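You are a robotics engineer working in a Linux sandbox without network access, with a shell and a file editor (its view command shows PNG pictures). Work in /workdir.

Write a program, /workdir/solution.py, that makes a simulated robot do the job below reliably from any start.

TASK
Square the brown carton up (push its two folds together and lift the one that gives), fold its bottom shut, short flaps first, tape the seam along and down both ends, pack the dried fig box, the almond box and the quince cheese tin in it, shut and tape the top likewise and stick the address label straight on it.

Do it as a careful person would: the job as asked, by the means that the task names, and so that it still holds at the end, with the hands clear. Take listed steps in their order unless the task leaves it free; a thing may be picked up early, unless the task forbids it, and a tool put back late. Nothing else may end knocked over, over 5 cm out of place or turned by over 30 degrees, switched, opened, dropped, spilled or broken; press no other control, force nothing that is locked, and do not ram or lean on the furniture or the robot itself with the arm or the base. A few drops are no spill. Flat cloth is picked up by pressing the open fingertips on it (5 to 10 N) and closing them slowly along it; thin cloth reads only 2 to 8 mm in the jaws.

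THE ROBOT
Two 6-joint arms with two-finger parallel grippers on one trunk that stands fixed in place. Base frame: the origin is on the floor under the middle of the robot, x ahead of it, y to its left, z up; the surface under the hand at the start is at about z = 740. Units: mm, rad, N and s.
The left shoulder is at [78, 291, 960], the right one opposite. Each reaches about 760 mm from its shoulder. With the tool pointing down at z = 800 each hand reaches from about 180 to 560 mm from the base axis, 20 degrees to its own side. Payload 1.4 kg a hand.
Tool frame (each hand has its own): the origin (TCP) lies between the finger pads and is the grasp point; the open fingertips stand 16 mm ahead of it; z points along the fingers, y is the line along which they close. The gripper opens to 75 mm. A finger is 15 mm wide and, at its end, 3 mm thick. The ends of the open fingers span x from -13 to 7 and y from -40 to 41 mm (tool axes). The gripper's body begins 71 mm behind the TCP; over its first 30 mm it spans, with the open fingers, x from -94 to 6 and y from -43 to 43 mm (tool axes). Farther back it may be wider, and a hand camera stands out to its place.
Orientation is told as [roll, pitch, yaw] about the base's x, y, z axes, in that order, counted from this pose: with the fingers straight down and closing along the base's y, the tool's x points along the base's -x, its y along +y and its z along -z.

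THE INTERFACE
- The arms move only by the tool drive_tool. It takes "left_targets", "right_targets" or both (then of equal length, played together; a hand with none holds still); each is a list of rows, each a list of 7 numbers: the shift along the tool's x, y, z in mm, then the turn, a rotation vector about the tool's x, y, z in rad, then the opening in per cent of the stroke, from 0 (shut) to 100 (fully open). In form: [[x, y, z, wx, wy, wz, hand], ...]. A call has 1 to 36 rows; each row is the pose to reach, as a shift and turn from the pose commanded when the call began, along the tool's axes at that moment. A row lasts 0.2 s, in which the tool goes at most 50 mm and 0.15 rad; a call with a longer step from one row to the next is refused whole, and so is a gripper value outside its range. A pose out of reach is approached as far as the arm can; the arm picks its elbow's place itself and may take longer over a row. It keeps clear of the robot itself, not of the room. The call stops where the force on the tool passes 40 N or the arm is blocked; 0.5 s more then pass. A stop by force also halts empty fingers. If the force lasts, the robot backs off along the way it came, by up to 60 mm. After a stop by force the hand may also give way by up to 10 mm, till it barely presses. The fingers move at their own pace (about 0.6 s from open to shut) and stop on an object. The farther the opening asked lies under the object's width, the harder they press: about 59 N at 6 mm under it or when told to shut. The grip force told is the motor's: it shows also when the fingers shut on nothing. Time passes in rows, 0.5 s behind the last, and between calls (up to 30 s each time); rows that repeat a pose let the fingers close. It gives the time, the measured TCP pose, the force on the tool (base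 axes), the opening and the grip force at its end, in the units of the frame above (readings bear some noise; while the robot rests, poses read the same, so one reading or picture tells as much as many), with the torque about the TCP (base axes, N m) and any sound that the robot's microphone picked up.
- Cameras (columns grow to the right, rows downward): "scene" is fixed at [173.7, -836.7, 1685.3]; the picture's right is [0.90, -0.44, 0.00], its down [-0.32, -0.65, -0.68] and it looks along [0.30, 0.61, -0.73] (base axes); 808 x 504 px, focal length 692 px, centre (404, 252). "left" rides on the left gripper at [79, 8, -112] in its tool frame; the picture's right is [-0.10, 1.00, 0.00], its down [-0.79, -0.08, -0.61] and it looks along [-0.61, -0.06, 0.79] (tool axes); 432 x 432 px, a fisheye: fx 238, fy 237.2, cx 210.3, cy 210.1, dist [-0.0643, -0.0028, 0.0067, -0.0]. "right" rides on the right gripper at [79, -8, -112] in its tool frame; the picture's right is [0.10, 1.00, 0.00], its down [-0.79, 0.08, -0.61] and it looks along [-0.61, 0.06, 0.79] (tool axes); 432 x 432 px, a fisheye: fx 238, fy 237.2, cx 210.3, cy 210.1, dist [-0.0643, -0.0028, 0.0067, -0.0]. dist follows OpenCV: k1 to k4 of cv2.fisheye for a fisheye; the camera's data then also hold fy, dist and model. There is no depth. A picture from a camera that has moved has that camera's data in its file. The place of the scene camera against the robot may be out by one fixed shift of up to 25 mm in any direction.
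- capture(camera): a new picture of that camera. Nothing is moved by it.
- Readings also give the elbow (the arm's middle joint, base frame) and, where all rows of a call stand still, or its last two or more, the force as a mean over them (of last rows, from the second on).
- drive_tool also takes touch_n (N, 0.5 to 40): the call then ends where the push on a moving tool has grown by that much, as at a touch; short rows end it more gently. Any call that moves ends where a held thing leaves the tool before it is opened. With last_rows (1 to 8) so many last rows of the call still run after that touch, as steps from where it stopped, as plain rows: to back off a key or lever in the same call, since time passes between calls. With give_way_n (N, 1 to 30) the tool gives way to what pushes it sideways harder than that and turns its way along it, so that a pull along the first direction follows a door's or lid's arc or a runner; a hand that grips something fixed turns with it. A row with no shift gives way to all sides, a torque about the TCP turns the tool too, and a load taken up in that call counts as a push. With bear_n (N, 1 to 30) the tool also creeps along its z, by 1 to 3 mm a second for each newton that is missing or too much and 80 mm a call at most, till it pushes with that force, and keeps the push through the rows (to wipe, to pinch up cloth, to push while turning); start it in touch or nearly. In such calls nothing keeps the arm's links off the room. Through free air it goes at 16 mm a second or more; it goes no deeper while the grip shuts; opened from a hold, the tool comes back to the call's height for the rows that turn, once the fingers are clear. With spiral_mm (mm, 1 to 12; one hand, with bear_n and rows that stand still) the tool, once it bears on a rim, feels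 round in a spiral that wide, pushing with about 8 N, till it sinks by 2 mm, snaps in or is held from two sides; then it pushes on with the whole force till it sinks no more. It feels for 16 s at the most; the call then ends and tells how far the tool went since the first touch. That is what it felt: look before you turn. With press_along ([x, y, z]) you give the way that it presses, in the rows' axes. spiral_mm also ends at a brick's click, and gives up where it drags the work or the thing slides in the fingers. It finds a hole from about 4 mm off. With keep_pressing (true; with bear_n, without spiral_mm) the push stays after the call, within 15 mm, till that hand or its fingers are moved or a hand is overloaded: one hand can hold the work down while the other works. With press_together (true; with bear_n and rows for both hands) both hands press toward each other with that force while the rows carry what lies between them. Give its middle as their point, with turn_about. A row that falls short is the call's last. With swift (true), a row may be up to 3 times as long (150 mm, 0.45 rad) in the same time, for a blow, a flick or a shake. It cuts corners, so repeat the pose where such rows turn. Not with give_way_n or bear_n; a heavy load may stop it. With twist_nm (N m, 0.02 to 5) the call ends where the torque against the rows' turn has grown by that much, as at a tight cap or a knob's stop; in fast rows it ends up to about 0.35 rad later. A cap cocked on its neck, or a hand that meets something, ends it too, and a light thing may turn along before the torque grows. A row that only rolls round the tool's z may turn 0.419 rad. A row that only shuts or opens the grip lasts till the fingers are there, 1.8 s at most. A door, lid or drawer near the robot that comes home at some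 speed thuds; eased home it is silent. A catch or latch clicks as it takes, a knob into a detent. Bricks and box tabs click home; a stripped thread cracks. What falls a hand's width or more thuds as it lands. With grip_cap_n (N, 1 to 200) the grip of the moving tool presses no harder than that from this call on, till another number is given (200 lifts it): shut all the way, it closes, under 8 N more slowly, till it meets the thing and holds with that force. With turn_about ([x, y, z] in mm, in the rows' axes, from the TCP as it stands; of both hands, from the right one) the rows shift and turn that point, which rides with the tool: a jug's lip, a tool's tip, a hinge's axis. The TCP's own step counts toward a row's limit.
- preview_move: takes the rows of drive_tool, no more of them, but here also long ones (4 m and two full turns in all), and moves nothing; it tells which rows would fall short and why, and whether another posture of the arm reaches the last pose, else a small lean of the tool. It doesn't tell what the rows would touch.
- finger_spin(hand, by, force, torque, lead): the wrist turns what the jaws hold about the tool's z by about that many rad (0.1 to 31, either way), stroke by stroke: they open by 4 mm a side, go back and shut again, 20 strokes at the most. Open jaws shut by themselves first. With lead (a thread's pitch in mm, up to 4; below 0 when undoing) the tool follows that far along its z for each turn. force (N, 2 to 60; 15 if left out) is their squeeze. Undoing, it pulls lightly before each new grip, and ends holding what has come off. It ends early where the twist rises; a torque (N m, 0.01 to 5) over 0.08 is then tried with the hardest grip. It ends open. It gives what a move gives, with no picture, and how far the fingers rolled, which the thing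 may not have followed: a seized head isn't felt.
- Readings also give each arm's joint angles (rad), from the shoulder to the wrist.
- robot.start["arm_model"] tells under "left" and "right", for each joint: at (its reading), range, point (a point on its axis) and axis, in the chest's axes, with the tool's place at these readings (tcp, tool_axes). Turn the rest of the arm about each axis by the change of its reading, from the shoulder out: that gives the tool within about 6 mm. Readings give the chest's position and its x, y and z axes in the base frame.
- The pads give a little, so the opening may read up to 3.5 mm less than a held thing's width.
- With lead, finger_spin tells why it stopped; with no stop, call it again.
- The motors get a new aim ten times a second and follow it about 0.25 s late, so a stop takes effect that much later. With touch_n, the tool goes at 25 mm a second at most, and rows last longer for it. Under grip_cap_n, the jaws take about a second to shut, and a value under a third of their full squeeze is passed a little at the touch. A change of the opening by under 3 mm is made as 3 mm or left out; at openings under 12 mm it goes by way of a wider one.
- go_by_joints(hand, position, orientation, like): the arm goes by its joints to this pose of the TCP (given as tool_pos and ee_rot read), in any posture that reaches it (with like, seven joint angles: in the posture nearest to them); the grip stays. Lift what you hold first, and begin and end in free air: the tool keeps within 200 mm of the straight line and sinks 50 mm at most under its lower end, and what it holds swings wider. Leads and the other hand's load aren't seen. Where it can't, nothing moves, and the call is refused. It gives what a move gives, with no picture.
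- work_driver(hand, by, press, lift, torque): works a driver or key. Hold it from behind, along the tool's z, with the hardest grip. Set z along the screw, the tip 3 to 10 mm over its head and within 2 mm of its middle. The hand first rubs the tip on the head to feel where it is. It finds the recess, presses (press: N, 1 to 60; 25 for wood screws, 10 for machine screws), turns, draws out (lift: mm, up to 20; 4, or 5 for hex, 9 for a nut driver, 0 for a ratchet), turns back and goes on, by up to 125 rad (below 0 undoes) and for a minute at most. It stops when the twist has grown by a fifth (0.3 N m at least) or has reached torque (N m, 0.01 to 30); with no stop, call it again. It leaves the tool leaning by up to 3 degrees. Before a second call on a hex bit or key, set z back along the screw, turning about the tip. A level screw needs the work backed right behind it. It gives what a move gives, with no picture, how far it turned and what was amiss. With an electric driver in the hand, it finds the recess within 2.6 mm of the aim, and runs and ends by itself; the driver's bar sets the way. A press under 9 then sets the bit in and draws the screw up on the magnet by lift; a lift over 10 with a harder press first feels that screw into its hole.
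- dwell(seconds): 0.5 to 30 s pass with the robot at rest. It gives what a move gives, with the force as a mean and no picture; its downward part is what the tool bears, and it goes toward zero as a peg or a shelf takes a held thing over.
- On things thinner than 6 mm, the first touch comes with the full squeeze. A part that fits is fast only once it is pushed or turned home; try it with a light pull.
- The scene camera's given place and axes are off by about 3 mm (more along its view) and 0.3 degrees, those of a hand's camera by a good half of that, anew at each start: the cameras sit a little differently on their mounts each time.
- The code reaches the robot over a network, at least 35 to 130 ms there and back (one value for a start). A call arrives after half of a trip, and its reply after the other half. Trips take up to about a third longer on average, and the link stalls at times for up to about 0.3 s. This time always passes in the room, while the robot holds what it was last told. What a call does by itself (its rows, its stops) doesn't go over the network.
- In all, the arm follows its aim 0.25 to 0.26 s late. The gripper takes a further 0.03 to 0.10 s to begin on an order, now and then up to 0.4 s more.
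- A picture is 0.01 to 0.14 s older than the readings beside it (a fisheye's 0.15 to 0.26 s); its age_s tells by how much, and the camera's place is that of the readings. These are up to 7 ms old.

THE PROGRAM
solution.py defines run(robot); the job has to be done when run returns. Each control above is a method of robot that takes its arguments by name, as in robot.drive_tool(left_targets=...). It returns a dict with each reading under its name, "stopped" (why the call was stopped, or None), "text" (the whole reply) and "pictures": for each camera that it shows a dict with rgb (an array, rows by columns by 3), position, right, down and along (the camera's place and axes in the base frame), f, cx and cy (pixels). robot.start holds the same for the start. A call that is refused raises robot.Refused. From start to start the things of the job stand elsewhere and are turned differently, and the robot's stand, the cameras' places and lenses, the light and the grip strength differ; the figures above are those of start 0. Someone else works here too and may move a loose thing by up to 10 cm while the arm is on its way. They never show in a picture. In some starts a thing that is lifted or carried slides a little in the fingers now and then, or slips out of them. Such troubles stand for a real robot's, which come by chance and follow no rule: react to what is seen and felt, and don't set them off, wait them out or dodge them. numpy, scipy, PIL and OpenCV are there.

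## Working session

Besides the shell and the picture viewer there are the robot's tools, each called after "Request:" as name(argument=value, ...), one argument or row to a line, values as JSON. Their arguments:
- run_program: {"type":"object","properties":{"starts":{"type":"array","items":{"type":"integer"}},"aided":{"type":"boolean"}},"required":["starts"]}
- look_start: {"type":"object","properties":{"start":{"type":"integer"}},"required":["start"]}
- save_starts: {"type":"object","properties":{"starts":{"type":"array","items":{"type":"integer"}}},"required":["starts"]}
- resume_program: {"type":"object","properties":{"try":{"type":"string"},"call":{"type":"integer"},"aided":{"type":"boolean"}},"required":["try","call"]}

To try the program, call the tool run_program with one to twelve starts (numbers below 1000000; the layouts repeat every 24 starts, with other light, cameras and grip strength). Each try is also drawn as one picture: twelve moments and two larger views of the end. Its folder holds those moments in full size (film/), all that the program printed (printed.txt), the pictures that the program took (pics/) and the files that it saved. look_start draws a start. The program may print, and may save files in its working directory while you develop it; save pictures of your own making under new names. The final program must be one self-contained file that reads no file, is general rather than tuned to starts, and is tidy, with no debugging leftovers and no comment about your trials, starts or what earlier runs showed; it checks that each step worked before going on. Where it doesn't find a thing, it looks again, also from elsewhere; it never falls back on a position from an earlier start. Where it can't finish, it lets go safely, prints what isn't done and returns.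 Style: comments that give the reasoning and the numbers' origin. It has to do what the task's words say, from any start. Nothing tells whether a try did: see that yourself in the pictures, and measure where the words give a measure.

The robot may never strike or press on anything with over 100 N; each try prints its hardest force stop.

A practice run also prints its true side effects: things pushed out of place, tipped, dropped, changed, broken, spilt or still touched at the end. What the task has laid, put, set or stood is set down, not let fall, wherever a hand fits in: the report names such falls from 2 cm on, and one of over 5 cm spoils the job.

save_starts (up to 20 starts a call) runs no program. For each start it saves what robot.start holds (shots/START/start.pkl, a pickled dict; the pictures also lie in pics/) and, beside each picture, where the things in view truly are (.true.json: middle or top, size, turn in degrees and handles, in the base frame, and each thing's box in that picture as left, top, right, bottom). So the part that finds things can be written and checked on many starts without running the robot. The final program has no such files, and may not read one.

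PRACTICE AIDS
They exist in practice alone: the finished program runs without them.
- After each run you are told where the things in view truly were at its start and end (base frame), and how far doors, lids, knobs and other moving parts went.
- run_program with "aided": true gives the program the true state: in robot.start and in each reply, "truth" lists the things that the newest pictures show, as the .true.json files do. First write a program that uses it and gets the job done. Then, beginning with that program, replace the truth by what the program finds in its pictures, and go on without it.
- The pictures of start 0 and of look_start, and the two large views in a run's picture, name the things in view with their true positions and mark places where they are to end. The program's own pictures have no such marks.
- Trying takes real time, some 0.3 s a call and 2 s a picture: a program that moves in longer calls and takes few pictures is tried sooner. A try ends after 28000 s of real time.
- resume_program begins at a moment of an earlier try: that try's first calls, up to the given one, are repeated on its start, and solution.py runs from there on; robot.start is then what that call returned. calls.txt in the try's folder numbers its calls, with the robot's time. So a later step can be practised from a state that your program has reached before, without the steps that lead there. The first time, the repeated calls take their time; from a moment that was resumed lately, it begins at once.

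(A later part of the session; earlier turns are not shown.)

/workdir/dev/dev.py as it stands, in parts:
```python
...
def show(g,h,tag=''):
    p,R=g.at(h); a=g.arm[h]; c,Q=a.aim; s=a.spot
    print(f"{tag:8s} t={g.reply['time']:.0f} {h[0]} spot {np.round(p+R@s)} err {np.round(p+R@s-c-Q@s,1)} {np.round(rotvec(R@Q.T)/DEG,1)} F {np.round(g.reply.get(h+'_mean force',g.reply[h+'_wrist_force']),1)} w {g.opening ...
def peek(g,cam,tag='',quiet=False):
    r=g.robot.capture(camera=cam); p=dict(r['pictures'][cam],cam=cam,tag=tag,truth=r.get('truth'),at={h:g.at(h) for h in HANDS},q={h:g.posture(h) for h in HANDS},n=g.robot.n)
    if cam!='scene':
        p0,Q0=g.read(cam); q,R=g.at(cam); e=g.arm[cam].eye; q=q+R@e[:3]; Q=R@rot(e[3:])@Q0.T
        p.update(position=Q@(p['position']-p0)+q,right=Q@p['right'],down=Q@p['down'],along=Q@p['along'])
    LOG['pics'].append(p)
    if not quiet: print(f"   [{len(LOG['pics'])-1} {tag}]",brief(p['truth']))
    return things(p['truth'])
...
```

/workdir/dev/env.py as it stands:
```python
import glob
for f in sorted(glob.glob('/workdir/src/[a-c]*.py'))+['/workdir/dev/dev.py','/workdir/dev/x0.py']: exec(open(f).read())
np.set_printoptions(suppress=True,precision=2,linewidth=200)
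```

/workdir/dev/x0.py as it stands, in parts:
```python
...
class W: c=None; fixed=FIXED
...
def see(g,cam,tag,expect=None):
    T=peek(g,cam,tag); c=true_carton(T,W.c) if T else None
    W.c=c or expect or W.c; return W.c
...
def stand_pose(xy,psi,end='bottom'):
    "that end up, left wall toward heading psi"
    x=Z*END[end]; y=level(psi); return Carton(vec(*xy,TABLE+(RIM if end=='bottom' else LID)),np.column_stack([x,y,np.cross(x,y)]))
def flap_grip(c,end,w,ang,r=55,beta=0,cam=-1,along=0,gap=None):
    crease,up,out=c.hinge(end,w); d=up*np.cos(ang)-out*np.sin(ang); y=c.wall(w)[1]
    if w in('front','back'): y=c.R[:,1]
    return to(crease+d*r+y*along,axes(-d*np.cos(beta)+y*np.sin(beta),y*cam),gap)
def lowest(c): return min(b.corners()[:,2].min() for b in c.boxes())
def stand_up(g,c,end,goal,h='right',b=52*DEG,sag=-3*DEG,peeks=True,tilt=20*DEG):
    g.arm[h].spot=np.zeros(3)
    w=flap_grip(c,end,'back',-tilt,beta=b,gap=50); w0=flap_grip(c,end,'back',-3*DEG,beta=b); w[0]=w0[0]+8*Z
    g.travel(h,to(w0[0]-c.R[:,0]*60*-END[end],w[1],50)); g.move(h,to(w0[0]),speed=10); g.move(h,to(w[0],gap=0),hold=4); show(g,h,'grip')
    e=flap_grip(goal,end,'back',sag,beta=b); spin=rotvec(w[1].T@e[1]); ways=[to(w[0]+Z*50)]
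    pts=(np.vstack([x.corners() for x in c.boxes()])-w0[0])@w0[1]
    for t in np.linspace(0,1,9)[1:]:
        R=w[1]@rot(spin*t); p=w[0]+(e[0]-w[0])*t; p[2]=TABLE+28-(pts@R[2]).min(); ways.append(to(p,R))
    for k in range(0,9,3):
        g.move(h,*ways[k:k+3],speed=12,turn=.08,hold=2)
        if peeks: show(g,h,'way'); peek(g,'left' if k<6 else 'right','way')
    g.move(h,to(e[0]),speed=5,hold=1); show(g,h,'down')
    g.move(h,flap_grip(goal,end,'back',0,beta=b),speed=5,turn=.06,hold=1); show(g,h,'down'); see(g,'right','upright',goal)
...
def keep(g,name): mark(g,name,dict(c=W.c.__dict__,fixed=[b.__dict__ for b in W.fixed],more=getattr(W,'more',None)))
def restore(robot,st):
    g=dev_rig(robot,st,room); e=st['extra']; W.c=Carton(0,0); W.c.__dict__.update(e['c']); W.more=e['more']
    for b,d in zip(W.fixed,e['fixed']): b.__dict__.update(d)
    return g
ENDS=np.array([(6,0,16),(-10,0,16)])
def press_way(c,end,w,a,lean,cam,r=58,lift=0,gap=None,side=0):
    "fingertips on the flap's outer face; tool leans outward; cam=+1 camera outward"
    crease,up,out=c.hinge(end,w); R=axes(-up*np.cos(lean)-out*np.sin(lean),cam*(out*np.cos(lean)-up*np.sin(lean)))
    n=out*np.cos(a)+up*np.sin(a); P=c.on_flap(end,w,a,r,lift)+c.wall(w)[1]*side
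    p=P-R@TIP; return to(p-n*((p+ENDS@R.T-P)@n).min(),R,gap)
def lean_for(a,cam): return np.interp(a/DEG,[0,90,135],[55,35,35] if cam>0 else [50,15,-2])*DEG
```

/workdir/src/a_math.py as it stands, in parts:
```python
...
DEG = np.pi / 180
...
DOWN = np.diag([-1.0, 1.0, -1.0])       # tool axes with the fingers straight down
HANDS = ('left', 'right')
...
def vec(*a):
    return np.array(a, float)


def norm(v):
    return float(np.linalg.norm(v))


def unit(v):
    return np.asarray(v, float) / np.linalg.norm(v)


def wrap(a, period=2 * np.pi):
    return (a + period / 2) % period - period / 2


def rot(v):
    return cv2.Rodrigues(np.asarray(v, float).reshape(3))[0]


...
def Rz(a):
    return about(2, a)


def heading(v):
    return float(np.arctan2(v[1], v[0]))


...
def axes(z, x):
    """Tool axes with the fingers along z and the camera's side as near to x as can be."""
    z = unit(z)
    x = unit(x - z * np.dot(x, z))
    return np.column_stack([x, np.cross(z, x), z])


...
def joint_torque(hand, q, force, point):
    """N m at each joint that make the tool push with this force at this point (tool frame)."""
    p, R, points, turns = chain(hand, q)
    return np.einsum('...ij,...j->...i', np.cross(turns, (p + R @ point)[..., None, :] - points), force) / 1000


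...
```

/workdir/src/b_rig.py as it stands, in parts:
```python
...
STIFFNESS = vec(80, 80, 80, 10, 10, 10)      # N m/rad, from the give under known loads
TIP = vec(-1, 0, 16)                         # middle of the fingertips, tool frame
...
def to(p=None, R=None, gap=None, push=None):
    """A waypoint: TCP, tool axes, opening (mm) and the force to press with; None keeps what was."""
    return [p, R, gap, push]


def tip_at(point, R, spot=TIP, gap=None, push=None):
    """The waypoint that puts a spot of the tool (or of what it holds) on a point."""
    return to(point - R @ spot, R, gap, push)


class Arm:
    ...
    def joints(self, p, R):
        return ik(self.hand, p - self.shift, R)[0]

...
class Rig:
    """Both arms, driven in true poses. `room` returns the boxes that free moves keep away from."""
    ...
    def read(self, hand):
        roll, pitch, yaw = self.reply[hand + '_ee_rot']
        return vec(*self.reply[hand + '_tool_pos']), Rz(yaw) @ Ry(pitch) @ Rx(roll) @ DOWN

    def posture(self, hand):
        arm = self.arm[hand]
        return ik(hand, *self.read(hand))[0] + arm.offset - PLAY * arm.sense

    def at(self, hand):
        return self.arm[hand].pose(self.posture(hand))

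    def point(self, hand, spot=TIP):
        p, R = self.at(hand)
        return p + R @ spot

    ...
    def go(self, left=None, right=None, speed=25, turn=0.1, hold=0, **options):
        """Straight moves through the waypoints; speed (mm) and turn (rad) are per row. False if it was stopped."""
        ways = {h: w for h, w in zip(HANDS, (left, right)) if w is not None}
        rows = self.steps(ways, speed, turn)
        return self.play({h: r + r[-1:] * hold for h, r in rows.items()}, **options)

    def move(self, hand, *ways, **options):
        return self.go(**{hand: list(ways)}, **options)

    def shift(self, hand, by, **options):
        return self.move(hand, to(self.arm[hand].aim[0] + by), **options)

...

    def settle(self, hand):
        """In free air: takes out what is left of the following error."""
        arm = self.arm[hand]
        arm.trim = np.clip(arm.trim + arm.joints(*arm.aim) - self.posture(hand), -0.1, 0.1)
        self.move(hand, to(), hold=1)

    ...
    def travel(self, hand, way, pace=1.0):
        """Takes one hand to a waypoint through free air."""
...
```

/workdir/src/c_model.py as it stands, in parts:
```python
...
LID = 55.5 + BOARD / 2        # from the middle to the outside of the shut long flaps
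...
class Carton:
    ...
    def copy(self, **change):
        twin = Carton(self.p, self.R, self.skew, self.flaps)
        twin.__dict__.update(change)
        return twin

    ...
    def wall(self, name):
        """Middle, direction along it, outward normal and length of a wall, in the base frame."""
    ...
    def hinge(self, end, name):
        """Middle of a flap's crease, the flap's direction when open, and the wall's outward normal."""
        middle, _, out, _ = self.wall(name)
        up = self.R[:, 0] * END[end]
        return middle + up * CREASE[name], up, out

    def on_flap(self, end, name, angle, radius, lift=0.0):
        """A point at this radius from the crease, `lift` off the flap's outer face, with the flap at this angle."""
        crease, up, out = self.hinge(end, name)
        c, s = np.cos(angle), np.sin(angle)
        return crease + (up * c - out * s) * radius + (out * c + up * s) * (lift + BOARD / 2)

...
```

```bash
cd /workdir
python3 - <<'E'
s=open('dev/x0.py').read()
s=s.replace("peeks=True,tilt=20*DEG):","peeks=True,tilt=20*DEG,along=0):")
a=s.index("def stand_up"); b=s.index("ROLLER=")
s=s[:a]+s[a:b].replace("beta=b","along=along,beta=b")+s[b:]
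open('dev/x0.py','w').write(s)
E
cat > dev/x6.py <<'E'
def short_way(c,end,w,a,**k):
    d=np.interp(a,[25,90],[28,70]); way=press_way(c,end,w,a*DEG,lean_for(a*DEG,1),1,**k); way[0]=way[0]+c.R[:,2]*(75-d); return way
def exp(robot,st):
    g=restore(robot,st)
    goal=stand_pose((430,0),82*DEG); stand_up(g,W.c,'bottom',goal,peeks=False,along=-45); keep(g,'held')
    c=W.c; back=c.wall('back')[0]; c=c.copy(skew=np.pi/2); c.p=c.p+back-c.wall('back')[0]
    way=lambda a,**k:short_way(c,'bottom','left',a,**k); h='left'
    g.travel(h,way(0,lift=30,gap=0)); g.move(h,way(0,lift=2),speed=6)
    a0=0
    for a1 in (10,20,35,60,90,115,135):
        g.move(h,*[way(a) for a in list(np.arange(a0,a1,10))+[a1]],speed=6,hold=2); show(g,'left',f'{a1}'); show(g,'right'); peek(g,'left',f'{a1}')
        a0=a1
        if a1 in(90,135):
            g.move(h,*[way(a) for a in np.arange(a1,a1-81,-10)],speed=8,hold=2); peek(g,'left','back'); a0=a1-80
    keep(g,'short')
E
dev/B dev/x6.py 028 squared
```

```text
Traceback (most recent call last):
  File "/workdir/dev/fake.py", line 34, in <module>
    spy=ns['Spy'](Fake()); ns['exp'](spy,pickle.loads(ns['ST']) if ns['ST'] else None)
                           ~~~~~~~~~^^^^^^^^^^^^^^^^^^^^^^^^^^^^^^^^^^^^^^^^^^^^^^^^^^
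  File "<string>", line 751, in exp
  File "<string>", line 699, in stand_up
  File "<string>", line 475, in travel
GiveUp: the right arm cannot reach [ 321. -125.  896.]resume 028_start6 call 25
```

```bash
cd /workdir && sed -i 's/tilt=20\*DEG,along=0/tilt=25*DEG,along=0/; s/c.R\[:,0\]\*60\*-END/c.R[:,0]*48*-END/' dev/x0.py && sed -i 's/along=-45/along=-40/' dev/x6.py && dev/B dev/x6.py 028 squared
```

```text
   !! t=0 apart 203 reach {'r': 0.03} obst {'r': 130}
   !! t=8 apart 333 reach {'r': 0.07} obst {'r': 126}
== mark held call 9 t=23
   !! t=23 apart 160 reach {'l': 0.04} obst {'l': 161}
   !! t=28 apart 132 reach {'l': 0.07} obst {'l': 158}
== mark short call 21 t=56resume 028_start6 call 25
```

```bash
cd /workdir && python3 - <<'E'
s=open('dev/x0.py').read()
s=s.replace("gap=None,side=0):","gap=None,side=0,yaw=0):").replace("R=axes(-up*np.cos(lean)-out*np.sin(lean),cam*(out*np.cos(lean)-up*np.sin(lean)))","R=Rz(yaw)@axes(-up*np.cos(lean)-out*np.sin(lean),cam*(out*np.cos(lean)-up*np.sin(lean)))")
open('dev/x0.py','w').write(s)
E
sed -i "s/short_way(c,'bottom','left',a,\*\*k)/short_way(c,'bottom','left',a,yaw=20*DEG,**k)/" dev/x6.py; dev/B dev/x6.py 028 squared
```

```text
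   !! t=0 apart 203 reach {'r': 0.03} obst {'r': 130}
   !! t=8 apart 333 reach {'r': 0.07} obst {'r': 126}
== mark held call 9 t=23
== mark short call 20 t=55resume 028_start6 call 25
```

Request:
resume_program(
  try="028_start6",
  call=25,
  aided=true,
)

```text
start 6: the program ran to its end; ended at 125 s after 30 calls; force stops 0; side effects: parcel back bottom is still touched; picture: runs/031_start6/film.png
truly, at the start (base frame, mm): dried fig box middle [353.0, 113.0, 758.0], turned -84.0 degrees; brown carton inside top [440.0, -55.0, 818.0], turned -90.0 degrees; almond box middle [417.0, 288.0, 757.0], turned -80.0 degrees; quince cheese tin middle [385.0, -385.0, 762.0], turned -90.0 degrees; address label middle [595.0, 200.0, 815.0], turned -90.0 degrees; brown carton back bottom flap middle [396.0, -205.0, 751.0], turned to 0.0 degrees (shut 90.0, open 0.0); brown carton right bottom flap middle [400.0, -235.0, 744.0], turned to -0.0 degrees (shut 90.0, open 0.0); brown carton back wall middle [490.0, -205.0, 751.0], turned to 178.0 degrees (shut 90.0, open 0.0); brown carton front bottom flap middle [396.0, -55.0, 742.0], turned to 0.0 degrees (shut 90.0, open 0.0); brown carton right wall middle [490.0, -235.0, 744.0], turned to 2.0 degrees (shut 90.0, open 0.0); brown carton left bottom flap middle [400.0, -25.0, 748.0], turned to 0.0 degrees (shut 90.0, open 0.0); brown carton left wall middle [490.0, -25.0, 748.0], turned to 2.0 degrees (shut 90.0, open 0.0); brown carton back top flap middle [584.0, -205.0, 751.0], turned to 0.0 degrees (shut 90.0, open 0.0); brown carton right top flap middle [580.0, -235.0, 744.0], turned to -0.0 degrees (shut 90.0, open 0.0); label feeder middle [621.0, 200.0, 777.0], turned -90.0 degrees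; brown carton front top flap middle [584.0, -55.0, 742.0], turned to 0.0 degrees (shut 90.0, open 0.0)
truly, at the end (base frame, mm): brown carton middle [353.0, 18.0, 871.0], turned -98.0 degrees; dried fig box middle [418.0, 396.0, 758.0], turned 10.0 degrees; almond box middle [417.0, 288.0, 757.0], turned -80.0 degrees; quince cheese tin middle [385.0, -386.0, 762.0], turned -91.0 degrees; address label middle [595.0, 200.0, 815.0], turned -90.0 degrees; brown carton left bottom flap middle [437.0, 78.0, 942.0], turned to 60.0 degrees (shut 90.0, open 0.0); brown carton back bottom flap middle [504.0, -9.0, 965.0], turned to 0.1 degrees (shut 90.0, open 0.0); brown carton right bottom flap middle [413.0, -100.0, 961.0], turned to 1.4 degrees (shut 90.0, open 0.0); brown carton left wall middle [443.0, 110.0, 871.0], turned to 87.5 degrees (shut 90.0, open 0.0); brown carton front bottom flap middle [352.0, 19.0, 965.0], turned to -1.5 degrees (shut 90.0, open 0.0); brown carton back wall middle [504.0, -9.0, 871.0], turned to 92.5 degrees (shut 90.0, open 0.0); brown carton right wall middle [414.0, -101.0, 871.0], turned to 87.5 degrees (shut 90.0, open 0.0); brown carton left top flap middle [444.0, 110.0, 782.0], turned to 0.0 degrees (shut 90.0, open 0.0); brown carton back top flap middle [505.0, -9.0, 778.0], turned to -1.6 degrees (shut 90.0, open 0.0); brown carton right top flap middle [413.0, -101.0, 782.0], turned to -0.0 degrees (shut 90.0, open 0.0); brown carton front top flap middle [354.0, 18.0, 778.0], turned to 1.1 degrees (shut 90.0, open 0.0)
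truly, parts that move: brown carton back bottom flap turns from 90 (shut) to 0 (open) degrees: 0 at the start, -13.8 to 1.6 on the way, 0.1 at the end; brown carton right bottom flap turns from 90 (shut) to 0 (open) degrees: -0 at the start, -0 to 1.5 on the way, 1.4 at the end; brown carton back wall turns from 90 (shut) to 0 (open) degrees: 178 at the start, 92.5 to 178 on the way, 92.5 at the end; brown carton front bottom flap turns from 90 (shut) to 0 (open) degrees: 0 at the start, -5.9 to 0 on the way, -1.5 at the end; brown carton right wall turns from 90 (shut) to 0 (open) degrees: 2 at the start, 2 to 87.5 on the way, 87.5 at the end; brown carton left bottom flap turns from 90 (shut) to 0 (open) degrees: 0 at the start, 0 to 112.8 on the way, 60 at the end; brown carton left wall turns from 90 (shut) to 0 (open) degrees: 2 at the start, 2 to 87.5 on the way, 87.5 at the end; brown carton back top flap turns from 90 (shut) to 0 (open) degrees: 0 at the start, -1.9 to 0 on the way, -1.6 at the end
```

```bash
cd /workdir && dev/L
```

```text
grip     t=79 r spot [ 390. -118.  925.] err [ 9.   1.7 20.4] [ 0.6 -5.1  0.3] F [-0.9  0.4 -0.3] w 2.6
down     t=90 r spot [506. -51. 988.] err [2.4 0.  6.9] [ 0.8 -0.9 -0. ] F [5.6 1.  3.7] w 2.6
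down     t=91 r spot [503. -50. 987.] err [2.8 0.5 6. ] [ 1.2 -0.9 -0.1] F [ 8.1 -0.3  2.8] w 2.6
   [0 upright] bB=1 fB=0 lB=0 rB=1 bT=0 fT=1 rT=-0 rw=80 c=[439  26 871] x[-0. -0. -1.] y[ 0.15  0.99 -0.  ]
== mark held call 35 t=91
10       t=98 l spot [500. 104. 980.] err [ 5.4  8.7 -1.3] [ 1.2 -1.   1.1] F [-5.   3.2 -2.1] w 0.0
         t=98 r spot [503. -50. 987.] err [2.6 0.7 5.9] [ 1.1 -0.9  0. ] F [ 5.7 -0.5  2.8] w 2.6
   [1 10] bB=1 fB=0 lB=6 rB=1 bT=0 lT=0 rT=-0 rw=80 c=[438  26 871] x[ 0.  0. -1.] y[0.14 0.99 0.  ]
20       t=100 l spot [502.  98. 978.] err [ 9.  13.2 -1.1] [ 1.5 -1.3  2.1] F [-2.5  4.1 -1. ] w 0.0
         t=100 r spot [503. -50. 987.] err [2.6 0.6 5.9] [ 1.1 -0.9  0. ] F [ 5.4 -0.9  2.6] w 2.6
   [2 20] bB=1 fB=0 lB=11 rB=1 bT=0 lT=0 rT=-0 rw=80 c=[438  26 871] x[ 0.  0. -1.] y[0.14 0.99 0.  ]
35       t=102 l spot [500.  89. 971.] err [16.2 18.9 -1. ] [ 2.3 -2.4  3. ] F [2.5 5.1 1.3] w 0.0
         t=102 r spot [503. -50. 987.] err [2.6 0.5 5.9] [ 1.2 -0.9 -0.1] F [ 4.9 -1.1  3. ] w 2.6
   [3 35] bB=1 fB=-1 lB=20 rB=1 bT=-0 lT=0 rT=-0 rw=80 c=[438  26 871] x[-0.  0. -1.] y[0.14 0.99 0.  ]
60       t=105 l spot [495.  77. 965.] err [29.4 21.6 10.2] [ 2.4 -6.   3.5] F [3.6 5.3 2.3] w 0.0
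         t=105 r spot [503. -50. 987.] err [2.3 0.3 5.9] [ 1.2 -0.8 -0.1] F [ 4.7 -1.1  3.1] w 2.6
   [4 60] bB=1 fB=-4 lB=34 rB=1 bT=-0 lT=0 rT=-0 rw=80 c=[438  26 872] x[-0.  0. -1.] y[0.14 0.99 0.  ]
90       t=108 l spot [489.  63. 953.] err [43.7 13.9 23.9] [ 0.4 -9.5  3.1] F [5.8 4.6 7.3] w 0.0
         t=108 r spot [501. -50. 987.] err [ 0.9 -0.   6.1] [ 1.2 -0.5 -0.1] F [ 4.2 -0.9  3.6] w 2.6
   [5 90] bB=0 fB=-6 lB=52 rB=1 bT=-1 lT=0 rT=-0 rw=83 c=[434  19 871] x[ 0.  0. -1.] y[0.14 0.99 0.  ]
   [6 back] bB=0 fB=-2 lB=26 rB=1 bT=-1 lT=0 rT=-0 rw=84 c=[432  16 871] x[-0.  0. -1.] y[0.14 0.99 0.  ]
115      t=118 l spot [479.  43. 937.] err [33.8 -7.6 31. ] [-3.2 -8.8  0.6] F [ 3.  -0.3  7.2] w 0.0
         t=118 r spot [500. -49. 987.] err [-0.6  0.8  6.1] [ 1.1 -0.4  0.1] F [ 3.9 -0.5  2.9] w 2.6
   [7 115] bB=0 fB=-2 lB=79 rB=1 bT=-2 fT=1 lT=0 rw=87 c=[429   8 871] x[-0.  0. -1.] y[0.14 0.99 0.  ]
135      t=120 l spot [458.  48. 904.] err [ 11.5 -11.9  15.7] [-3.2 -3.4 -0.7] F [-0.8 -1.5  3.9] w 0.0
         t=120 r spot [499. -49. 987.] err [-1.1  1.   6.2] [ 1.2 -0.2  0.2] F [4.4 0.2 2.9] w 2.6
   [8 135] bB=-0 fB=-2 lB=113 rB=1 bT=-2 fT=1 lT=0 rw=87 c=[429   8 871] x[-0. -0. -1.] y[ 0.14  0.99 -0.  ]
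   [9 back] bB=0 fB=-2 lB=60 rB=1 bT=-2 lT=0 rT=-0 rw=88 c=[429   8 871] x[ 0. -0. -1.] y[0.14 0.99 0.  ]
== mark short call 55 t=125
```

```bash
cd /workdir
python3 - <<'E'
s=open('src/b_rig.py').read()
s=s.replace('''    def settle(self, hand):''','''    def feel(self, hand):
        """The force with which the hand's spot presses, from how far the soft joints stay behind their aim."""
        arm, q = self.arm[hand], self.posture(hand)
        levers = np.array([joint_torque(hand, q, axis, arm.spot) for axis in (X, Y, Z)]).T / STIFFNESS[:, None]
        return arm.push + np.linalg.lstsq(levers, arm.joints(*arm.aim) - q, rcond=None)[0]

    def settle(self, hand):''')
open('src/b_rig.py','w').write(s)
E
cat >> dev/x0.py <<'E'
def held_pose(g,h,end,b=52*DEG,along=-40):
    "the square carton that hangs on the hand, stood on the table"
    p,R=g.at(h); y=unit(vec(-R[1,1],R[0,1],0)); y=y*np.sign(y@R[:,2]); c=stand_pose((0,0),heading(y),end)
    c.p[:2]+=(p-flap_grip(c,end,'back',0,along=along,beta=b)[0])[:2]; return c
def bend(g,c,end,jobs,angles,look='left',gain=.9,top=14):
    "jobs: hand -> (wall, way(a)); force feedback"
    F={h:0*Z for h in jobs}; a0=angles[0]
    for a in angles[1:]:
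        ways={}
        for h,(w,way) in jobs.items():
            ways[h]=[]
            for t in (.5,1):
                x=way(a0+(a-a0)*t); x[3]=rot(c.wall(w)[1]*0+np.cross(c.hinge(end,w)[2],c.hinge(end,w)[1])*(a-a0)*t*DEG)@F[h]; ways[h].append(x)
        g.go(**ways,speed=7); a0=a; s=f'{a:4.0f}'
        for h,(w,way) in jobs.items():
            f=g.feel(h); F[h]=g.arm[h].push+gain*(f-g.arm[h].push); F[h]*=min(1,top/max(norm(F[h]),1e-6))
            _,up,out=c.hinge(end,w); n=out*np.cos(a*DEG)+up*np.sin(a*DEG)
            s+=f"  {h[0]} Fn {-f@n:.1f} F {np.round(f,1)} err {np.round(g.point(h)-g.arm[h].aim[0]-g.arm[h].aim[1]@TIP)}"
        print(s)
        if look and (a%30==0 or a==angles[-1]): peek(g,look,f'{a}')
def short_way(c,end,w,a,**k):
    d=np.interp(a,[15,75],[35,72]); way=press_way(c,end,w,a*DEG,lean_for(a*DEG,1),1,**k); way[0]=way[0]+c.R[:,2]*(75-d); return way
def fold_short(g,c,end,w,yaw,top=135):
    h='left'; way=lambda a,**k:short_way(c,end,w,a,yaw=yaw,**k)
    g.travel(h,way(0,lift=30,gap=0)); g.move(h,way(0,lift=2),speed=6)
    bend(g,c,end,{h:(w,way)},[0,10,20,30,45,60,75,90,105,120,top,top])
    back=[way(a,lift=3) for a in (120,100,80,60,40)]+[way(30,lift=25)]
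    back[0][3]=0*Z; g.move(h,*back,speed=12); W.c=c.copy(); W.c.flaps[end,w]=70*DEG; see(g,h,'free')
def swing(g,c,end,goal,h='right',b=52*DEG,along=-40,lift=6):
    a=heading(c.R[:,1]); turn=wrap(heading(goal.R[:,1])-a); ways=[]
    for t in np.linspace(0,1,9):
        w=flap_grip(stand_pose((c.p+(goal.p-c.p)*t)[:2],a+turn*t,end),end,'back',0,along=along,beta=b); ways.append(to(w[0]+lift*Z,w[1]))
    g.move(h,*ways,w,speed=12,turn=.09,hold=1); W.c=goal.copy(flaps=W.c.flaps)
E
cat > dev/x7.py <<'E'
def exp(robot,st):
    g=restore(robot,st); end='bottom'
    c=held_pose(g,'right',end); print(c.p,c.R[:,1])
    fold_short(g,c,end,'left',20*DEG); g.travel('left',to(vec(330,260,1000),DOWN))
    goal=stand_pose((450,20),-15*DEG); swing(g,c,end,goal); c=held_pose(g,'right',end); print(c.p,c.R[:,1]); see(g,'right','swung')
    fold_short(g,c,end,'right',0); keep(g,'shorts')
E
dev/B dev/x7.py 031 held
```

```text
[428.77   0.74 870.5 ] [0.14 0.99 0.  ]
  10  l Fn -0.5 F [-0.1  0.3  1. ] err [ 0. -1. -3.]
  20  l Fn 1.0 F [ 0.3 -0.9 -0.5] err [-1. -2.  7.]
  30  l Fn 0.7 F [ 0.2 -0.7 -0.3] err [-3. -2. -0.]
  45  l Fn 0.6 F [-0.1 -0.4 -0.3] err [-2. -2.  1.]
  60  l Fn -0.3 F [-0.1 -0.2  0.4] err [-5. -0. -4.]
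  75  l Fn -2.5 F [-0.3  0.7  2.4] err [-4. -1. -7.]
  90  l Fn -1.0 F [-0.1 -0.   1. ] err [ 2. -6.  6.]
 105  l Fn -2.2 F [-0.6  0.9  2.5] err [-0. -3. -3.]
 120  l Fn -1.3 F [-0.5  1.1  2.1] err [ 0. -2.  2.]
 135  l Fn -0.7 F [-0.4  1.3  2.1] err [ 0. -1.  1.]
 135  l Fn -0.7 F [-0.4  1.3  2.2] err [ 1.  3. -1.]
[449.11  20.06 870.5 ] [ 0.97 -0.26  0.  ]
   !! t=32 apart -9 reach {'l': 0.21} obst {'l': 195}
   !! t=36 apart -26 reach {'l': 0.72} obst {'l': 310}
   !! t=38 apart -33 reach {'l': 0.78} obst {'l': 304}
  10  l Fn -0.7 F [-0.5  0.3  1.1] err [ 1. -1. -2.]
   !! t=39 apart -37 reach {'l': 0.84} obst {'l': 295}
  20  l Fn -0.8 F [-0.4  0.3  1.1] err [ 3. -2.  3.]
   !! t=40 apart -35 reach {'l': 0.89} obst {'l': 283}
  30  l Fn -0.9 F [-0.4  0.3  1.1] err [ 4. -2.  3.]
   !! t=41 apart -55 reach {'l': 0.94} obst {'l': 264}
  45  l Fn -1.0 F [-0.3  0.3  1. ] err [ 4. -2.  4.]
   !! t=42 apart -64 reach {'l': 1.0} obst {'l': 248}
  60  l Fn -1.0 F [-0.2  0.3  1. ] err [ 5. -1.  3.]
   !! t=44 apart -59 reach {'l': 1.05} obst {'l': 231}
  75  l Fn -1.0 F [-0.1  0.2  1. ] err [ 5. -1.  3.]
   !! t=45 apart -37 reach {'l': 1.01} obst {'l': 222}
  90  l Fn -0.9 F [-0.1  0.2  0.9] err [ 5. -1.  2.]
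   !! t=46 apart -28 reach {'l': 1.04} obst {'l': 215}
 105  l Fn -2.2 F [-1.1  0.7  2.7] err [ 3.  1. -3.]
   !! t=47 apart -23 reach {'l': 1.08} obst {'l': 211}
 120  l Fn -1.5 F [-1.2  0.6  2.5] err [ 3. -3.  3.]
   !! t=49 apart -18 reach {'l': 1.1} obst {'l': 210}
 135  l Fn 0.5 F [ 0.2 -0.3 -0.9] err [ 5. -3. 12.]
   !! t=50 apart -18 reach {'l': 1.1} obst {'l': 210}
 135  l Fn 0.6 F [ 0.1 -0.2 -1. ] err [-2. -0.  0.]
   !! t=51 apart -62 reach {'l': 0.89} obst {'l': 210}
== mark shorts call 30 t=55resume 031_start6 call 35
```

```bash
cd /workdir && python3 - <<'E'
s=open('dev/x0.py').read()
s=s[:s.index('def short_way')]
s+='''
def hold_way(c,end,w,s,ang=0,b=52*DEG,off=40,r=55,gap=None):
    "s=+-1: the hand leans toward s*(carton y) (long flaps)"
    crease,up,out=c.hinge(end,w); d=up*np.cos(ang)-out*np.sin(ang); y=c.R[:,1 if w in('front','back') else 2]*s
    return to(crease+d*r+y*off,axes(-d*np.cos(b)-y*np.sin(b),y),gap)
def hung(g,h,c,end,w,s):
    p,R=g.at(h); y=unit(vec(-R[1,1],R[0,1],0)); y=y*np.sign(y@c.R[:,1]); n=stand_pose((0,0),heading(y),end)
    n.p[:2]+=(p-hold_way(n,end,w,s)[0])[:2]; n.flaps=dict(c.flaps); return n
def take_flap(g,h,c,end,w,s):
    x=hold_way(c,end,w,s); g.arm[h].spot=0*Z; g.travel(h,to(x[0]+45*Z,x[1],45)); g.move(h,to(x[0]),speed=10); g.move(h,to(gap=0),hold=4); show(g,h,'flap')
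def leave_flap(g,h):
    g.move(h,to(gap=40),hold=2); g.shift(h,40*Z-20*g.arm[h].aim[1][:,2],speed=14); g.arm[h].spot=TIP
def fold_short(g,h,c,end,w,near,yaw,top=135):
    def way(a,**k):
        d=np.interp(a,[15,75],[35,72]); x=press_way(c,end,w,a*DEG,lean_for(a*DEG,1),1,yaw=yaw,**k); x[0]=x[0]+c.hinge(end,near)[2]*(75-d); return x
    g.travel(h,way(0,lift=30,gap=0)); g.move(h,way(0,lift=2),speed=6)
    bend(g,c,end,{h:(w,way)},[0,10,20,30,45,60,75,90,105,120,top,top],h)
    back=[way(a,lift=3) for a in (120,100,80,60,40)]+[way(30,lift=25)]
    back[0][3]=0*Z; g.move(h,*back,speed=12); c.flaps[end,w]=70*DEG; W.c=c; see(g,h,'free')
def swing(g,h,c,end,w,s,goal,lift=6):
    a=heading(c.R[:,1]); turn=wrap(heading(goal.R[:,1])-a); ways=[]
    for t in np.linspace(0,1,9):
        x=hold_way(stand_pose((c.p+(goal.p-c.p)*t)[:2],a+turn*t,end),end,w,s); ways.append(to(x[0]+lift*Z,x[1]))
    g.move(h,*ways,x,speed=12,turn=.09,hold=1); W.c=goal.copy(flaps=dict(c.flaps)); return hung(g,h,W.c,end,w,s)
HOME={'left':to(vec(330,260,1000),DOWN),'right':to(vec(330,-260,1000),DOWN)}
'''
open('dev/x0.py','w').write(s)
E
cat > dev/x7.py <<'E'
def exp(robot,st):
    g=restore(robot,st); end='bottom'
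    c=hung(g,'right',W.c,end,'back',-1); print(c.p,c.R[:,1])
    fold_short(g,'left',c,end,'left','back',20*DEG); c=hung(g,'right',c,end,'back',-1)
    leave_flap(g,'right'); take_flap(g,'left',c,end,'front',1); c=hung(g,'left',c,end,'front',1); print(c.p,c.R[:,1]); see(g,'right','handed')
    fold_short(g,'right',c,end,'right','front',0); g.travel('right',HOME['right'])
    c=swing(g,'left',c,end,'front',1,stand_pose((440,30),162*DEG)); leave_flap(g,'left'); see(g,'left','swung')
    keep(g,'shorts')
E
dev/B dev/x7.py 031 held | grep -v Fn
```

```text
[428.77   0.74 870.5 ] [0.14 0.99 0.  ]
[425.51  -1.4  870.5 ] [0.14 0.99 0.  ]
   !! t=50 apart 116 reach {'r': 0.06} obst {'r': 223}
== mark shorts call 37 t=61resume 031_start6 call 35
```

Request:
resume_program(
  try="031_start6",
  call=35,
  aided=true,
)

```text
start 6: the program ran to its end; ended at 159 s after 53 calls; force stops 0; side effects: none; picture: runs/032_start6/film.png
truly, at the start (base frame, mm): dried fig box middle [353.0, 113.0, 758.0], turned -84.0 degrees; brown carton inside top [440.0, -55.0, 818.0], turned -90.0 degrees; almond box middle [417.0, 288.0, 757.0], turned -80.0 degrees; quince cheese tin middle [385.0, -385.0, 762.0], turned -90.0 degrees; address label middle [595.0, 200.0, 815.0], turned -90.0 degrees; brown carton back bottom flap middle [396.0, -205.0, 751.0], turned to 0.0 degrees (shut 90.0, open 0.0); brown carton right bottom flap middle [400.0, -235.0, 744.0], turned to -0.0 degrees (shut 90.0, open 0.0); brown carton back wall middle [490.0, -205.0, 751.0], turned to 178.0 degrees (shut 90.0, open 0.0); brown carton front bottom flap middle [396.0, -55.0, 742.0], turned to 0.0 degrees (shut 90.0, open 0.0); brown carton right wall middle [490.0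, -235.0, 744.0], turned to 2.0 degrees (shut 90.0, open 0.0); brown carton left bottom flap middle [400.0, -25.0, 748.0], turned to 0.0 degrees (shut 90.0, open 0.0); brown carton left wall middle [490.0, -25.0, 748.0], turned to 2.0 degrees (shut 90.0, open 0.0); brown carton back top flap middle [584.0, -205.0, 751.0], turned to 0.0 degrees (shut 90.0, open 0.0); brown carton right top flap middle [580.0, -235.0, 744.0], turned to -0.0 degrees (shut 90.0, open 0.0); label feeder middle [621.0, 200.0, 777.0], turned -90.0 degrees; brown carton front top flap middle [584.0, -55.0, 742.0], turned to 0.0 degrees (shut 90.0, open 0.0)
truly, at the end (base frame, mm): brown carton middle [402.0, -39.0, 871.0], turned -19.0 degrees; dried fig box middle [418.0, 396.0, 758.0], turned 10.0 degrees; brown carton inside top [427.0, 33.0, 921.0], turned -19.0 degrees; quince cheese tin middle [385.0, -386.0, 762.0], turned -91.0 degrees; address label middle [595.0, 200.0, 815.0], turned -90.0 degrees; brown carton front bottom flap middle [402.0, -39.0, 965.0], turned to -0.2 degrees (shut 90.0, open 0.0); brown carton left bottom flap middle [363.0, 53.0, 935.0], turned to 72.5 degrees (shut 90.0, open 0.0); brown carton right bottom flap middle [496.0, 12.0, 927.0], turned to 84.4 degrees (shut 90.0, open 0.0); brown carton back bottom flap middle [459.0, 107.0, 965.0], turned to -4.3 degrees (shut 90.0, open 0.0); brown carton left wall middle [329.0, 67.0, 871.0], turned to 87.3 degrees (shut 90.0, open 0.0); brown carton back wall middle [458.0, 104.0, 871.0], turned to 92.7 degrees (shut 90.0, open 0.0); brown carton right wall middle [531.0, -2.0, 871.0], turned to 87.3 degrees (shut 90.0, open 0.0); brown carton front top flap middle [402.0, -39.0, 778.0], turned to 0.5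 degrees (shut 90.0, open 0.0); brown carton left top flap middle [329.0, 67.0, 782.0], turned to 0.0 degrees (shut 90.0, open 0.0); brown carton right top flap middle [531.0, -2.0, 782.0], turned to -0.0 degrees (shut 90.0, open 0.0); red tape gun middle [514.0, -466.0, 769.0], turned 10.0 degrees
truly, parts that move: brown carton back bottom flap turns from 90 (shut) to 0 (open) degrees: 0 at the start, -13.8 to 1.6 on the way, -4.3 at the end; brown carton right bottom flap turns from 90 (shut) to 0 (open) degrees: -0 at the start, -0 to 144.9 on the way, 84.4 at the end; brown carton back wall turns from 90 (shut) to 0 (open) degrees: 178 at the start, 86.4 to 178 on the way, 92.7 at the end; brown carton front bottom flap turns from 90 (shut) to 0 (open) degrees: 0 at the start, -7.2 to 0 on the way, -0.2 at the end; brown carton right wall turns from 90 (shut) to 0 (open) degrees: 2 at the start, 2 to 93.6 on the way, 87.3 at the end; brown carton left bottom flap turns from 90 (shut) to 0 (open) degrees: 0 at the start, 0 to 128.8 on the way, 72.5 at the end; brown carton left wall turns from 90 (shut) to 0 (open) degrees: 2 at the start, 2 to 93.6 on the way, 87.3 at the end; brown carton back top flap turns from 90 (shut) to 0 (open) degrees: 0 at the start, -4.6 to 4.4 on the way, 0.6 at the end
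```

```bash
cd /workdir && dev/L
```

```text
[432.69   0.58 870.5 ] [0.14 0.99 0.  ]
  10  l Fn 2.3 F [-0.6 -2.2 -0.5] err [ 7.  9. -1.]
  20  l Fn 4.3 F [-1.  -4.1 -1.1] err [ 6. 11. -3.]
  30  l Fn 4.1 F [-2.1 -3.7 -1.4] err [ 5.  4. -1.]
   [0 30] bB=1 fB=-2 lB=31 rB=1 bT=-0 lT=0 rT=-0 rw=81 c=[436  23 871] x[ 0.  0. -1.] y[0.14 0.99 0.  ]
  45  l Fn 5.1 F [-3.4 -4.1 -2.7] err [10.  7.  1.]
  60  l Fn 6.8 F [-4.9 -4.5 -4.8] err [14.  7.  6.]
   [1 60] bB=-0 fB=-6 lB=50 rB=1 bT=-2 lT=0 rT=-0 rw=82 c=[430  20 871] x[-0.  0. -1.] y[0.12 0.99 0.  ]
  75  l Fn 8.4 F [-6.1 -4.2 -7.3] err [14.  4.  7.]
  90  l Fn 4.0 F [-1.9 -0.9 -4. ] err [-31.  -1. -19.]
   [2 90] bB=-2 fB=-1 lB=107 rB=1 bT=-1 fT=0 lT=0 rw=88 c=[419   7 872] x[ 0. -0. -1.] y[ 0.11  0.99 -0.  ]
 105  l Fn 1.1 F [ 0.6  1.8 -0.6] err [-27.   0. -17.]
 120  l Fn 0.4 F [-0.2  2.7  1. ] err [ 3. -1. -3.]
   [3 120] bB=-1 fB=-1 lB=120 rB=1 bT=-0 fT=-0 lT=0 rw=87 c=[420   9 872] x[ 0. -0. -1.] y[ 0.12  0.99 -0.  ]
 135  l Fn 1.3 F [-0.2  3.   1.1] err [ 3. -4.  3.]
   [4 135] bB=-1 fB=-1 lB=126 rB=1 bT=-0 fT=-0 lT=0 rw=87 c=[421  10 872] x[ 0. -0. -1.] y[ 0.12  0.99 -0.  ]
 135  l Fn 1.7 F [-0.5  3.6  1.1] err [ 3. -2.  1.]
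   [5 135] bB=-1 fB=-1 lB=129 rB=1 bT=-0 fT=-0 lT=0 rw=87 c=[421  11 872] x[-0. -0. -1.] y[ 0.12  0.99 -0.  ]
   [6 free] bB=-1 fB=-1 lB=73 rB=1 bT=0 lT=0 rT=-0 rw=87 c=[422   9 872] x[-0. -0. -1.] y[ 0.13  0.99 -0.  ]
flap     t=125 l spot [352.  52. 979.] err [-0.6  0.  -2. ] [-0.  -0.2 -0.2] F [1.  0.6 2.4] w 2.5
[422.61   2.17 870.5 ] [0.13 0.99 0.  ]
   [7 handed] bB=-3 fB=-1 lB=73 rB=1 fT=0 lT=0 rT=-0 rw=87 c=[421  10 871] x[-0. -0. -1.] y[ 0.12  0.99 -0.  ]
  10  r Fn -0.4 F [-0.3 -0.3  0.8] err [ 0. -1. -3.]
  20  r Fn 1.4 F [0.2 1.6 0.2] err [-1. -6. -3.]
  30  r Fn 3.4 F [ 0.3  3.5 -0.8] err [ 1. -8. -2.]
   [8 30] bB=-4 fB=-1 lB=73 rB=13 fT=0 lT=0 rT=-0 rw=93 c=[422  10 871] x[-0. -0. -1.] y[ 0.12  0.99 -0.  ]
  45  r Fn 4.5 F [ 1.   4.2 -2.1] err [-3. -5. -2.]
  60  r Fn 5.6 F [ 2.6  4.1 -3.9] err [-11.  -1.  -1.]
   [9 60] bB=-4 fB=-1 lB=73 rB=53 fT=-0 lT=0 rT=-0 rw=93 c=[423  11 871] x[-0. -0. -1.] y[ 0.12  0.99 -0.  ]
  75  r Fn 5.1 F [ 3.8  2.3 -4.5] err [-10.   2.  -3.]
  90  r Fn 4.9 F [ 3.7  1.2 -4.9] err [-1. -1. -2.]
   [10 90] bB=-4 fB=-2 lB=73 rB=96 bT=4 fT=-1 rT=-0 rw=92 c=[428  12 871] x[-0.  0. -1.] y[0.11 0.99 0.  ]
 105  r Fn 3.4 F [-0.4 -1.2 -3.2] err [22.  3.  3.]
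 120  r Fn 3.4 F [-0.9 -2.6 -2.3] err [4. 2. 0.]
   [11 120] bB=-4 fB=-2 lB=73 rB=122 bT=1 fT=0 rT=-0 rw=87 c=[425   8 871] x[-0.  0. -1.] y[0.13 0.99 0.  ]
 135  r Fn 2.9 F [-0.4 -3.  -1. ] err [-4. -4. -4.]
   [12 135] bB=-4 fB=-2 lB=73 rB=145 bT=1 fT=0 rT=-0 rw=87 c=[424   8 871] x[ 0. -0. -1.] y[0.13 0.99 0.  ]
 135  r Fn 2.4 F [ 0.1 -2.9 -0.5] err [-4. -4. -4.]
   [13 135] bB=-4 fB=-2 lB=73 rB=145 bT=1 fT=0 rT=-0 rw=87 c=[424   8 871] x[ 0. -0. -1.] y[0.13 0.99 0.  ]
   [14 free] bB=-4 fB=-2 lB=73 rB=91 fT=0 lT=0 rT=-0 rw=87 c=[424   8 872] x[ 0. -0. -1.] y[ 0.13  0.99 -0.  ]
   [15 swung] bB=-4 fB=-0 lB=72 rB=84 bT=1 fT=0 rT=-0 rw=87 c=[427  34 871] x[-0. -0. -1.] y[-0.95  0.32 -0.  ]
== mark shorts call 88 t=159
```

```bash
cd /workdir
cat >> dev/x0.py <<'E'
def seam_frame(c,end):
    "middle of the lid, direction toward the far end, direction to the left; which long wall is on the left"
    mid=(c.wall('front')[0]+c.wall('back')[0])/2+Z*LID; far=c.R[:,1]*np.sign(c.R[0,1]); left=np.cross(Z,far)
    wl='front' if c.hinge(end,'front')[2]@left>0 else 'back'
    return mid,far,left,{'left':wl,'right':'back' if wl=='front' else 'front'}
def shut_long(g,c,end,at=55,hold_at=-25,pitch=30*DEG,F=14):
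    mid,far,left,ws=seam_frame(c,end)
    def way(h):
        def f(a,**k):
            x=press_way(c,end,ws[h],a*DEG,np.interp(a,[0,40,90],[62,50,48])*DEG,1,r=54,yaw={'left':25,'right':0}[h]*DEG,**k); x[0]=x[0]+far*at; return x
        return f
    for h in HANDS: g.travel(h,way(h)(0,lift=30,gap=0))
    g.go(**{h:[way(h)(0,lift=2)] for h in HANDS},speed=6)
    bend(g,c,end,{h:(ws[h],way(h)) for h in HANDS},[0,10,20,30,45,60,75,90,90],'right')
    back=[way('left')(a,lift=3) for a in (75,55,35,20)]+[way('left')(20,lift=25)]; back[0][3]=0*Z; g.move('left',*back,speed=12)
    c.flaps[end,ws['left']]=35*DEG; c.flaps[end,ws['right']]=90*DEG; W.c=c; c=see(g,'left','one open') ; mid,far,left,ws=seam_frame(c,end)
    def straddle(a,lift=0,gap=None):
        R=rot(-far*np.interp(a,[35,90],[25,0])*DEG)@axes(-Z*np.cos(pitch)+far*np.sin(pitch),-far); spot=vec(6,19.5*np.sign(left@R[:,1]),16)
        return tip_at(c.on_flap(end,ws['left'],a*DEG,57,lift)+far*hold_at,R,spot,gap)
    g.travel('left',straddle(25,lift=25,gap=36)); g.move('left',straddle(30),speed=6)
    bend(g,c,end,{'left':(ws['left'],straddle)},[30,45,60,75,90],'left')
    g.move('left',to(push=-F*Z),hold=1); show(g,'left','hold')
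    g.move('right',to(push=0*Z),to(g.arm['right'].aim[0]+30*Z-30*left),speed=10); c.flaps[end,ws['left']]=90*DEG; W.c=c; see(g,'right','held'); show(g,'left','hold'); print(g.feel('left'))
E
cat > dev/x8.py <<'E'
def exp(robot,st):
    g=restore(robot,st); end='bottom'
    shut_long(g,W.c,end); keep(g,'shut'); peek(g,'scene','shut')
E
dev/B dev/x8.py 032 shorts | grep -v Fn
```

```text
   !! t=7 apart 218 reach {'r': 0.1} obst {'r': 196}
   !! t=18 apart 14 reach {'l': 0.66, 'r': 0.82} obst {'l': 149, 'r': 207}
   !! t=19 apart 14 reach {'l': 0.67, 'r': 0.82} obst {'l': 149, 'r': 207}
   !! t=30 apart -5 reach {'l': 0.89} obst {'l': 206}
   !! t=32 apart -14 reach {'l': 0.89} obst {'l': 199}
   !! t=33 apart -14 reach {'l': 0.89} obst {'l': 199}
   !! t=36 apart -14 reach {'r': 0.79} obst {'r': 207}
[ 2.15 -2.25  1.37]
== mark shut call 20 t=38resume 032_start6 call 88
```

```bash
cd /workdir && sed -i "s/at=55,hold_at=-25,pitch=30\*DEG/at=70,hold_at=-35,pitch=33*DEG/" dev/x0.py && dev/B dev/x8.py 032 shorts | grep -v Fn
```

```text
   !! t=7 apart 218 reach {'r': 0.1} obst {'r': 194}
   !! t=18 apart 14 reach {'l': 0.66, 'r': 0.8} obst {'l': 142, 'r': 205}
   !! t=19 apart 14 reach {'l': 0.67, 'r': 0.81} obst {'l': 142, 'r': 205}
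   !! t=30 apart 14 reach {'l': 0.97} obst {'l': 211}
   !! t=32 apart 10 reach {'l': 0.97} obst {'l': 204}
   !! t=33 apart 11 reach {'l': 0.98} obst {'l': 204}
   !! t=36 apart 11 reach {'r': 0.78} obst {'r': 205}
[ 2.02 -2.37  1.43]
== mark shut call 20 t=38resume 032_start6 call 88
```

Request:
resume_program(
  try="032_start6",
  call=88,
  aided=true,
)

```text
start 6: the program ran to its end; ended at 207 s after 29 calls; force stops 0; side effects: parcel left bottom is still touched; picture: runs/033_start6/film.png
truly, at the start (base frame, mm): dried fig box middle [353.0, 113.0, 758.0], turned -84.0 degrees; brown carton inside top [440.0, -55.0, 818.0], turned -90.0 degrees; almond box middle [417.0, 288.0, 757.0], turned -80.0 degrees; quince cheese tin middle [385.0, -385.0, 762.0], turned -90.0 degrees; address label middle [595.0, 200.0, 815.0], turned -90.0 degrees; brown carton back bottom flap middle [396.0, -205.0, 751.0], turned to 0.0 degrees (shut 90.0, open 0.0); brown carton right bottom flap middle [400.0, -235.0, 744.0], turned to -0.0 degrees (shut 90.0, open 0.0); brown carton back wall middle [490.0, -205.0, 751.0], turned to 178.0 degrees (shut 90.0, open 0.0); brown carton front bottom flap middle [396.0, -55.0, 742.0], turned to 0.0 degrees (shut 90.0, open 0.0); brown carton right wall middle [490.0, -235.0, 744.0], turned to 2.0 degrees (shut 90.0, open 0.0); brown carton left bottom flap middle [400.0, -25.0, 748.0], turned to 0.0 degrees (shut 90.0, open 0.0); brown carton left wall middle [490.0, -25.0, 748.0], turned to 2.0 degrees (shut 90.0, open 0.0); brown carton back top flap middle [584.0, -205.0, 751.0], turned to 0.0 degrees (shut 90.0, open 0.0); brown carton right top flap middle [580.0, -235.0, 744.0], turned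 to -0.0 degrees (shut 90.0, open 0.0); label feeder middle [621.0, 200.0, 777.0], turned -90.0 degrees; brown carton front top flap middle [584.0, -55.0, 742.0], turned to 0.0 degrees (shut 90.0, open 0.0)
truly, at the end (base frame, mm): brown carton middle [352.0, -9.0, 871.0], turned -14.0 degrees; brown carton inside top [370.0, 65.0, 921.0], turned -14.0 degrees; almond box middle [417.0, 288.0, 757.0], turned -80.0 degrees; quince cheese tin middle [385.0, -386.0, 762.0], turned -91.0 degrees; address label middle [595.0, 200.0, 815.0], turned -90.0 degrees; brown carton left bottom flap middle [305.0, 80.0, 912.0], turned to 107.0 degrees (shut 90.0, open 0.0); brown carton back wall middle [395.0, 138.0, 872.0], turned to 92.4 degrees (shut 90.0, open 0.0); brown carton left wall middle [270.0, 90.0, 871.0], turned to 87.6 degrees (shut 90.0, open 0.0); brown carton back bottom flap middle [395.0, 137.0, 965.0], turned to 1.3 degrees (shut 90.0, open 0.0); brown carton right bottom flap middle [441.0, 49.0, 930.0], turned to 79.5 degrees (shut 90.0, open 0.0); brown carton front bottom flap middle [352.0, -9.0, 965.0], turned to 1.2 degrees (shut 90.0, open 0.0); brown carton right wall middle [477.0, 39.0, 872.0], turned to 87.6 degrees (shut 90.0, open 0.0); brown carton left top flap middle [270.0, 90.0, 782.0], turned to 0.0 degrees (shut 90.0, open 0.0); brown carton front top flap middle [352.0, -9.0, 778.0], turned to 0.4 degrees (shut 90.0, open 0.0); brown carton right top flap middle [477.0, 39.0, 782.0], turned to -0.0 degrees (shut 90.0, open 0.0); label feeder middle [621.0, 200.0, 777.0], turned -90.0 degrees
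truly, parts that move: brown carton back bottom flap turns from 90 (shut) to 0 (open) degrees: 0 at the start, -4.3 to 11.9 on the way, 1.3 at the end; brown carton right bottom flap turns from 90 (shut) to 0 (open) degrees: -0 at the start, -0 to 144.9 on the way, 79.5 at the end; brown carton back wall turns from 90 (shut) to 0 (open) degrees: 178 at the start, 86.4 to 178 on the way, 92.4 at the end; brown carton front bottom flap turns from 90 (shut) to 0 (open) degrees: 0 at the start, -7.2 to 7.5 on the way, 1.2 at the end; brown carton right wall turns from 90 (shut) to 0 (open) degrees: 2 at the start, 2 to 93.6 on the way, 87.6 at the end; brown carton left bottom flap turns from 90 (shut) to 0 (open) degrees: 0 at the start, 0 to 128.8 on the way, 107 at the end; brown carton left wall turns from 90 (shut) to 0 (open) degrees: 2 at the start, 2 to 93.6 on the way, 87.6 at the end; brown carton back top flap turns from 90 (shut) to 0 (open) degrees: 0 at the start, -4.6 to 4.4 on the way, 0.9 at the end
```

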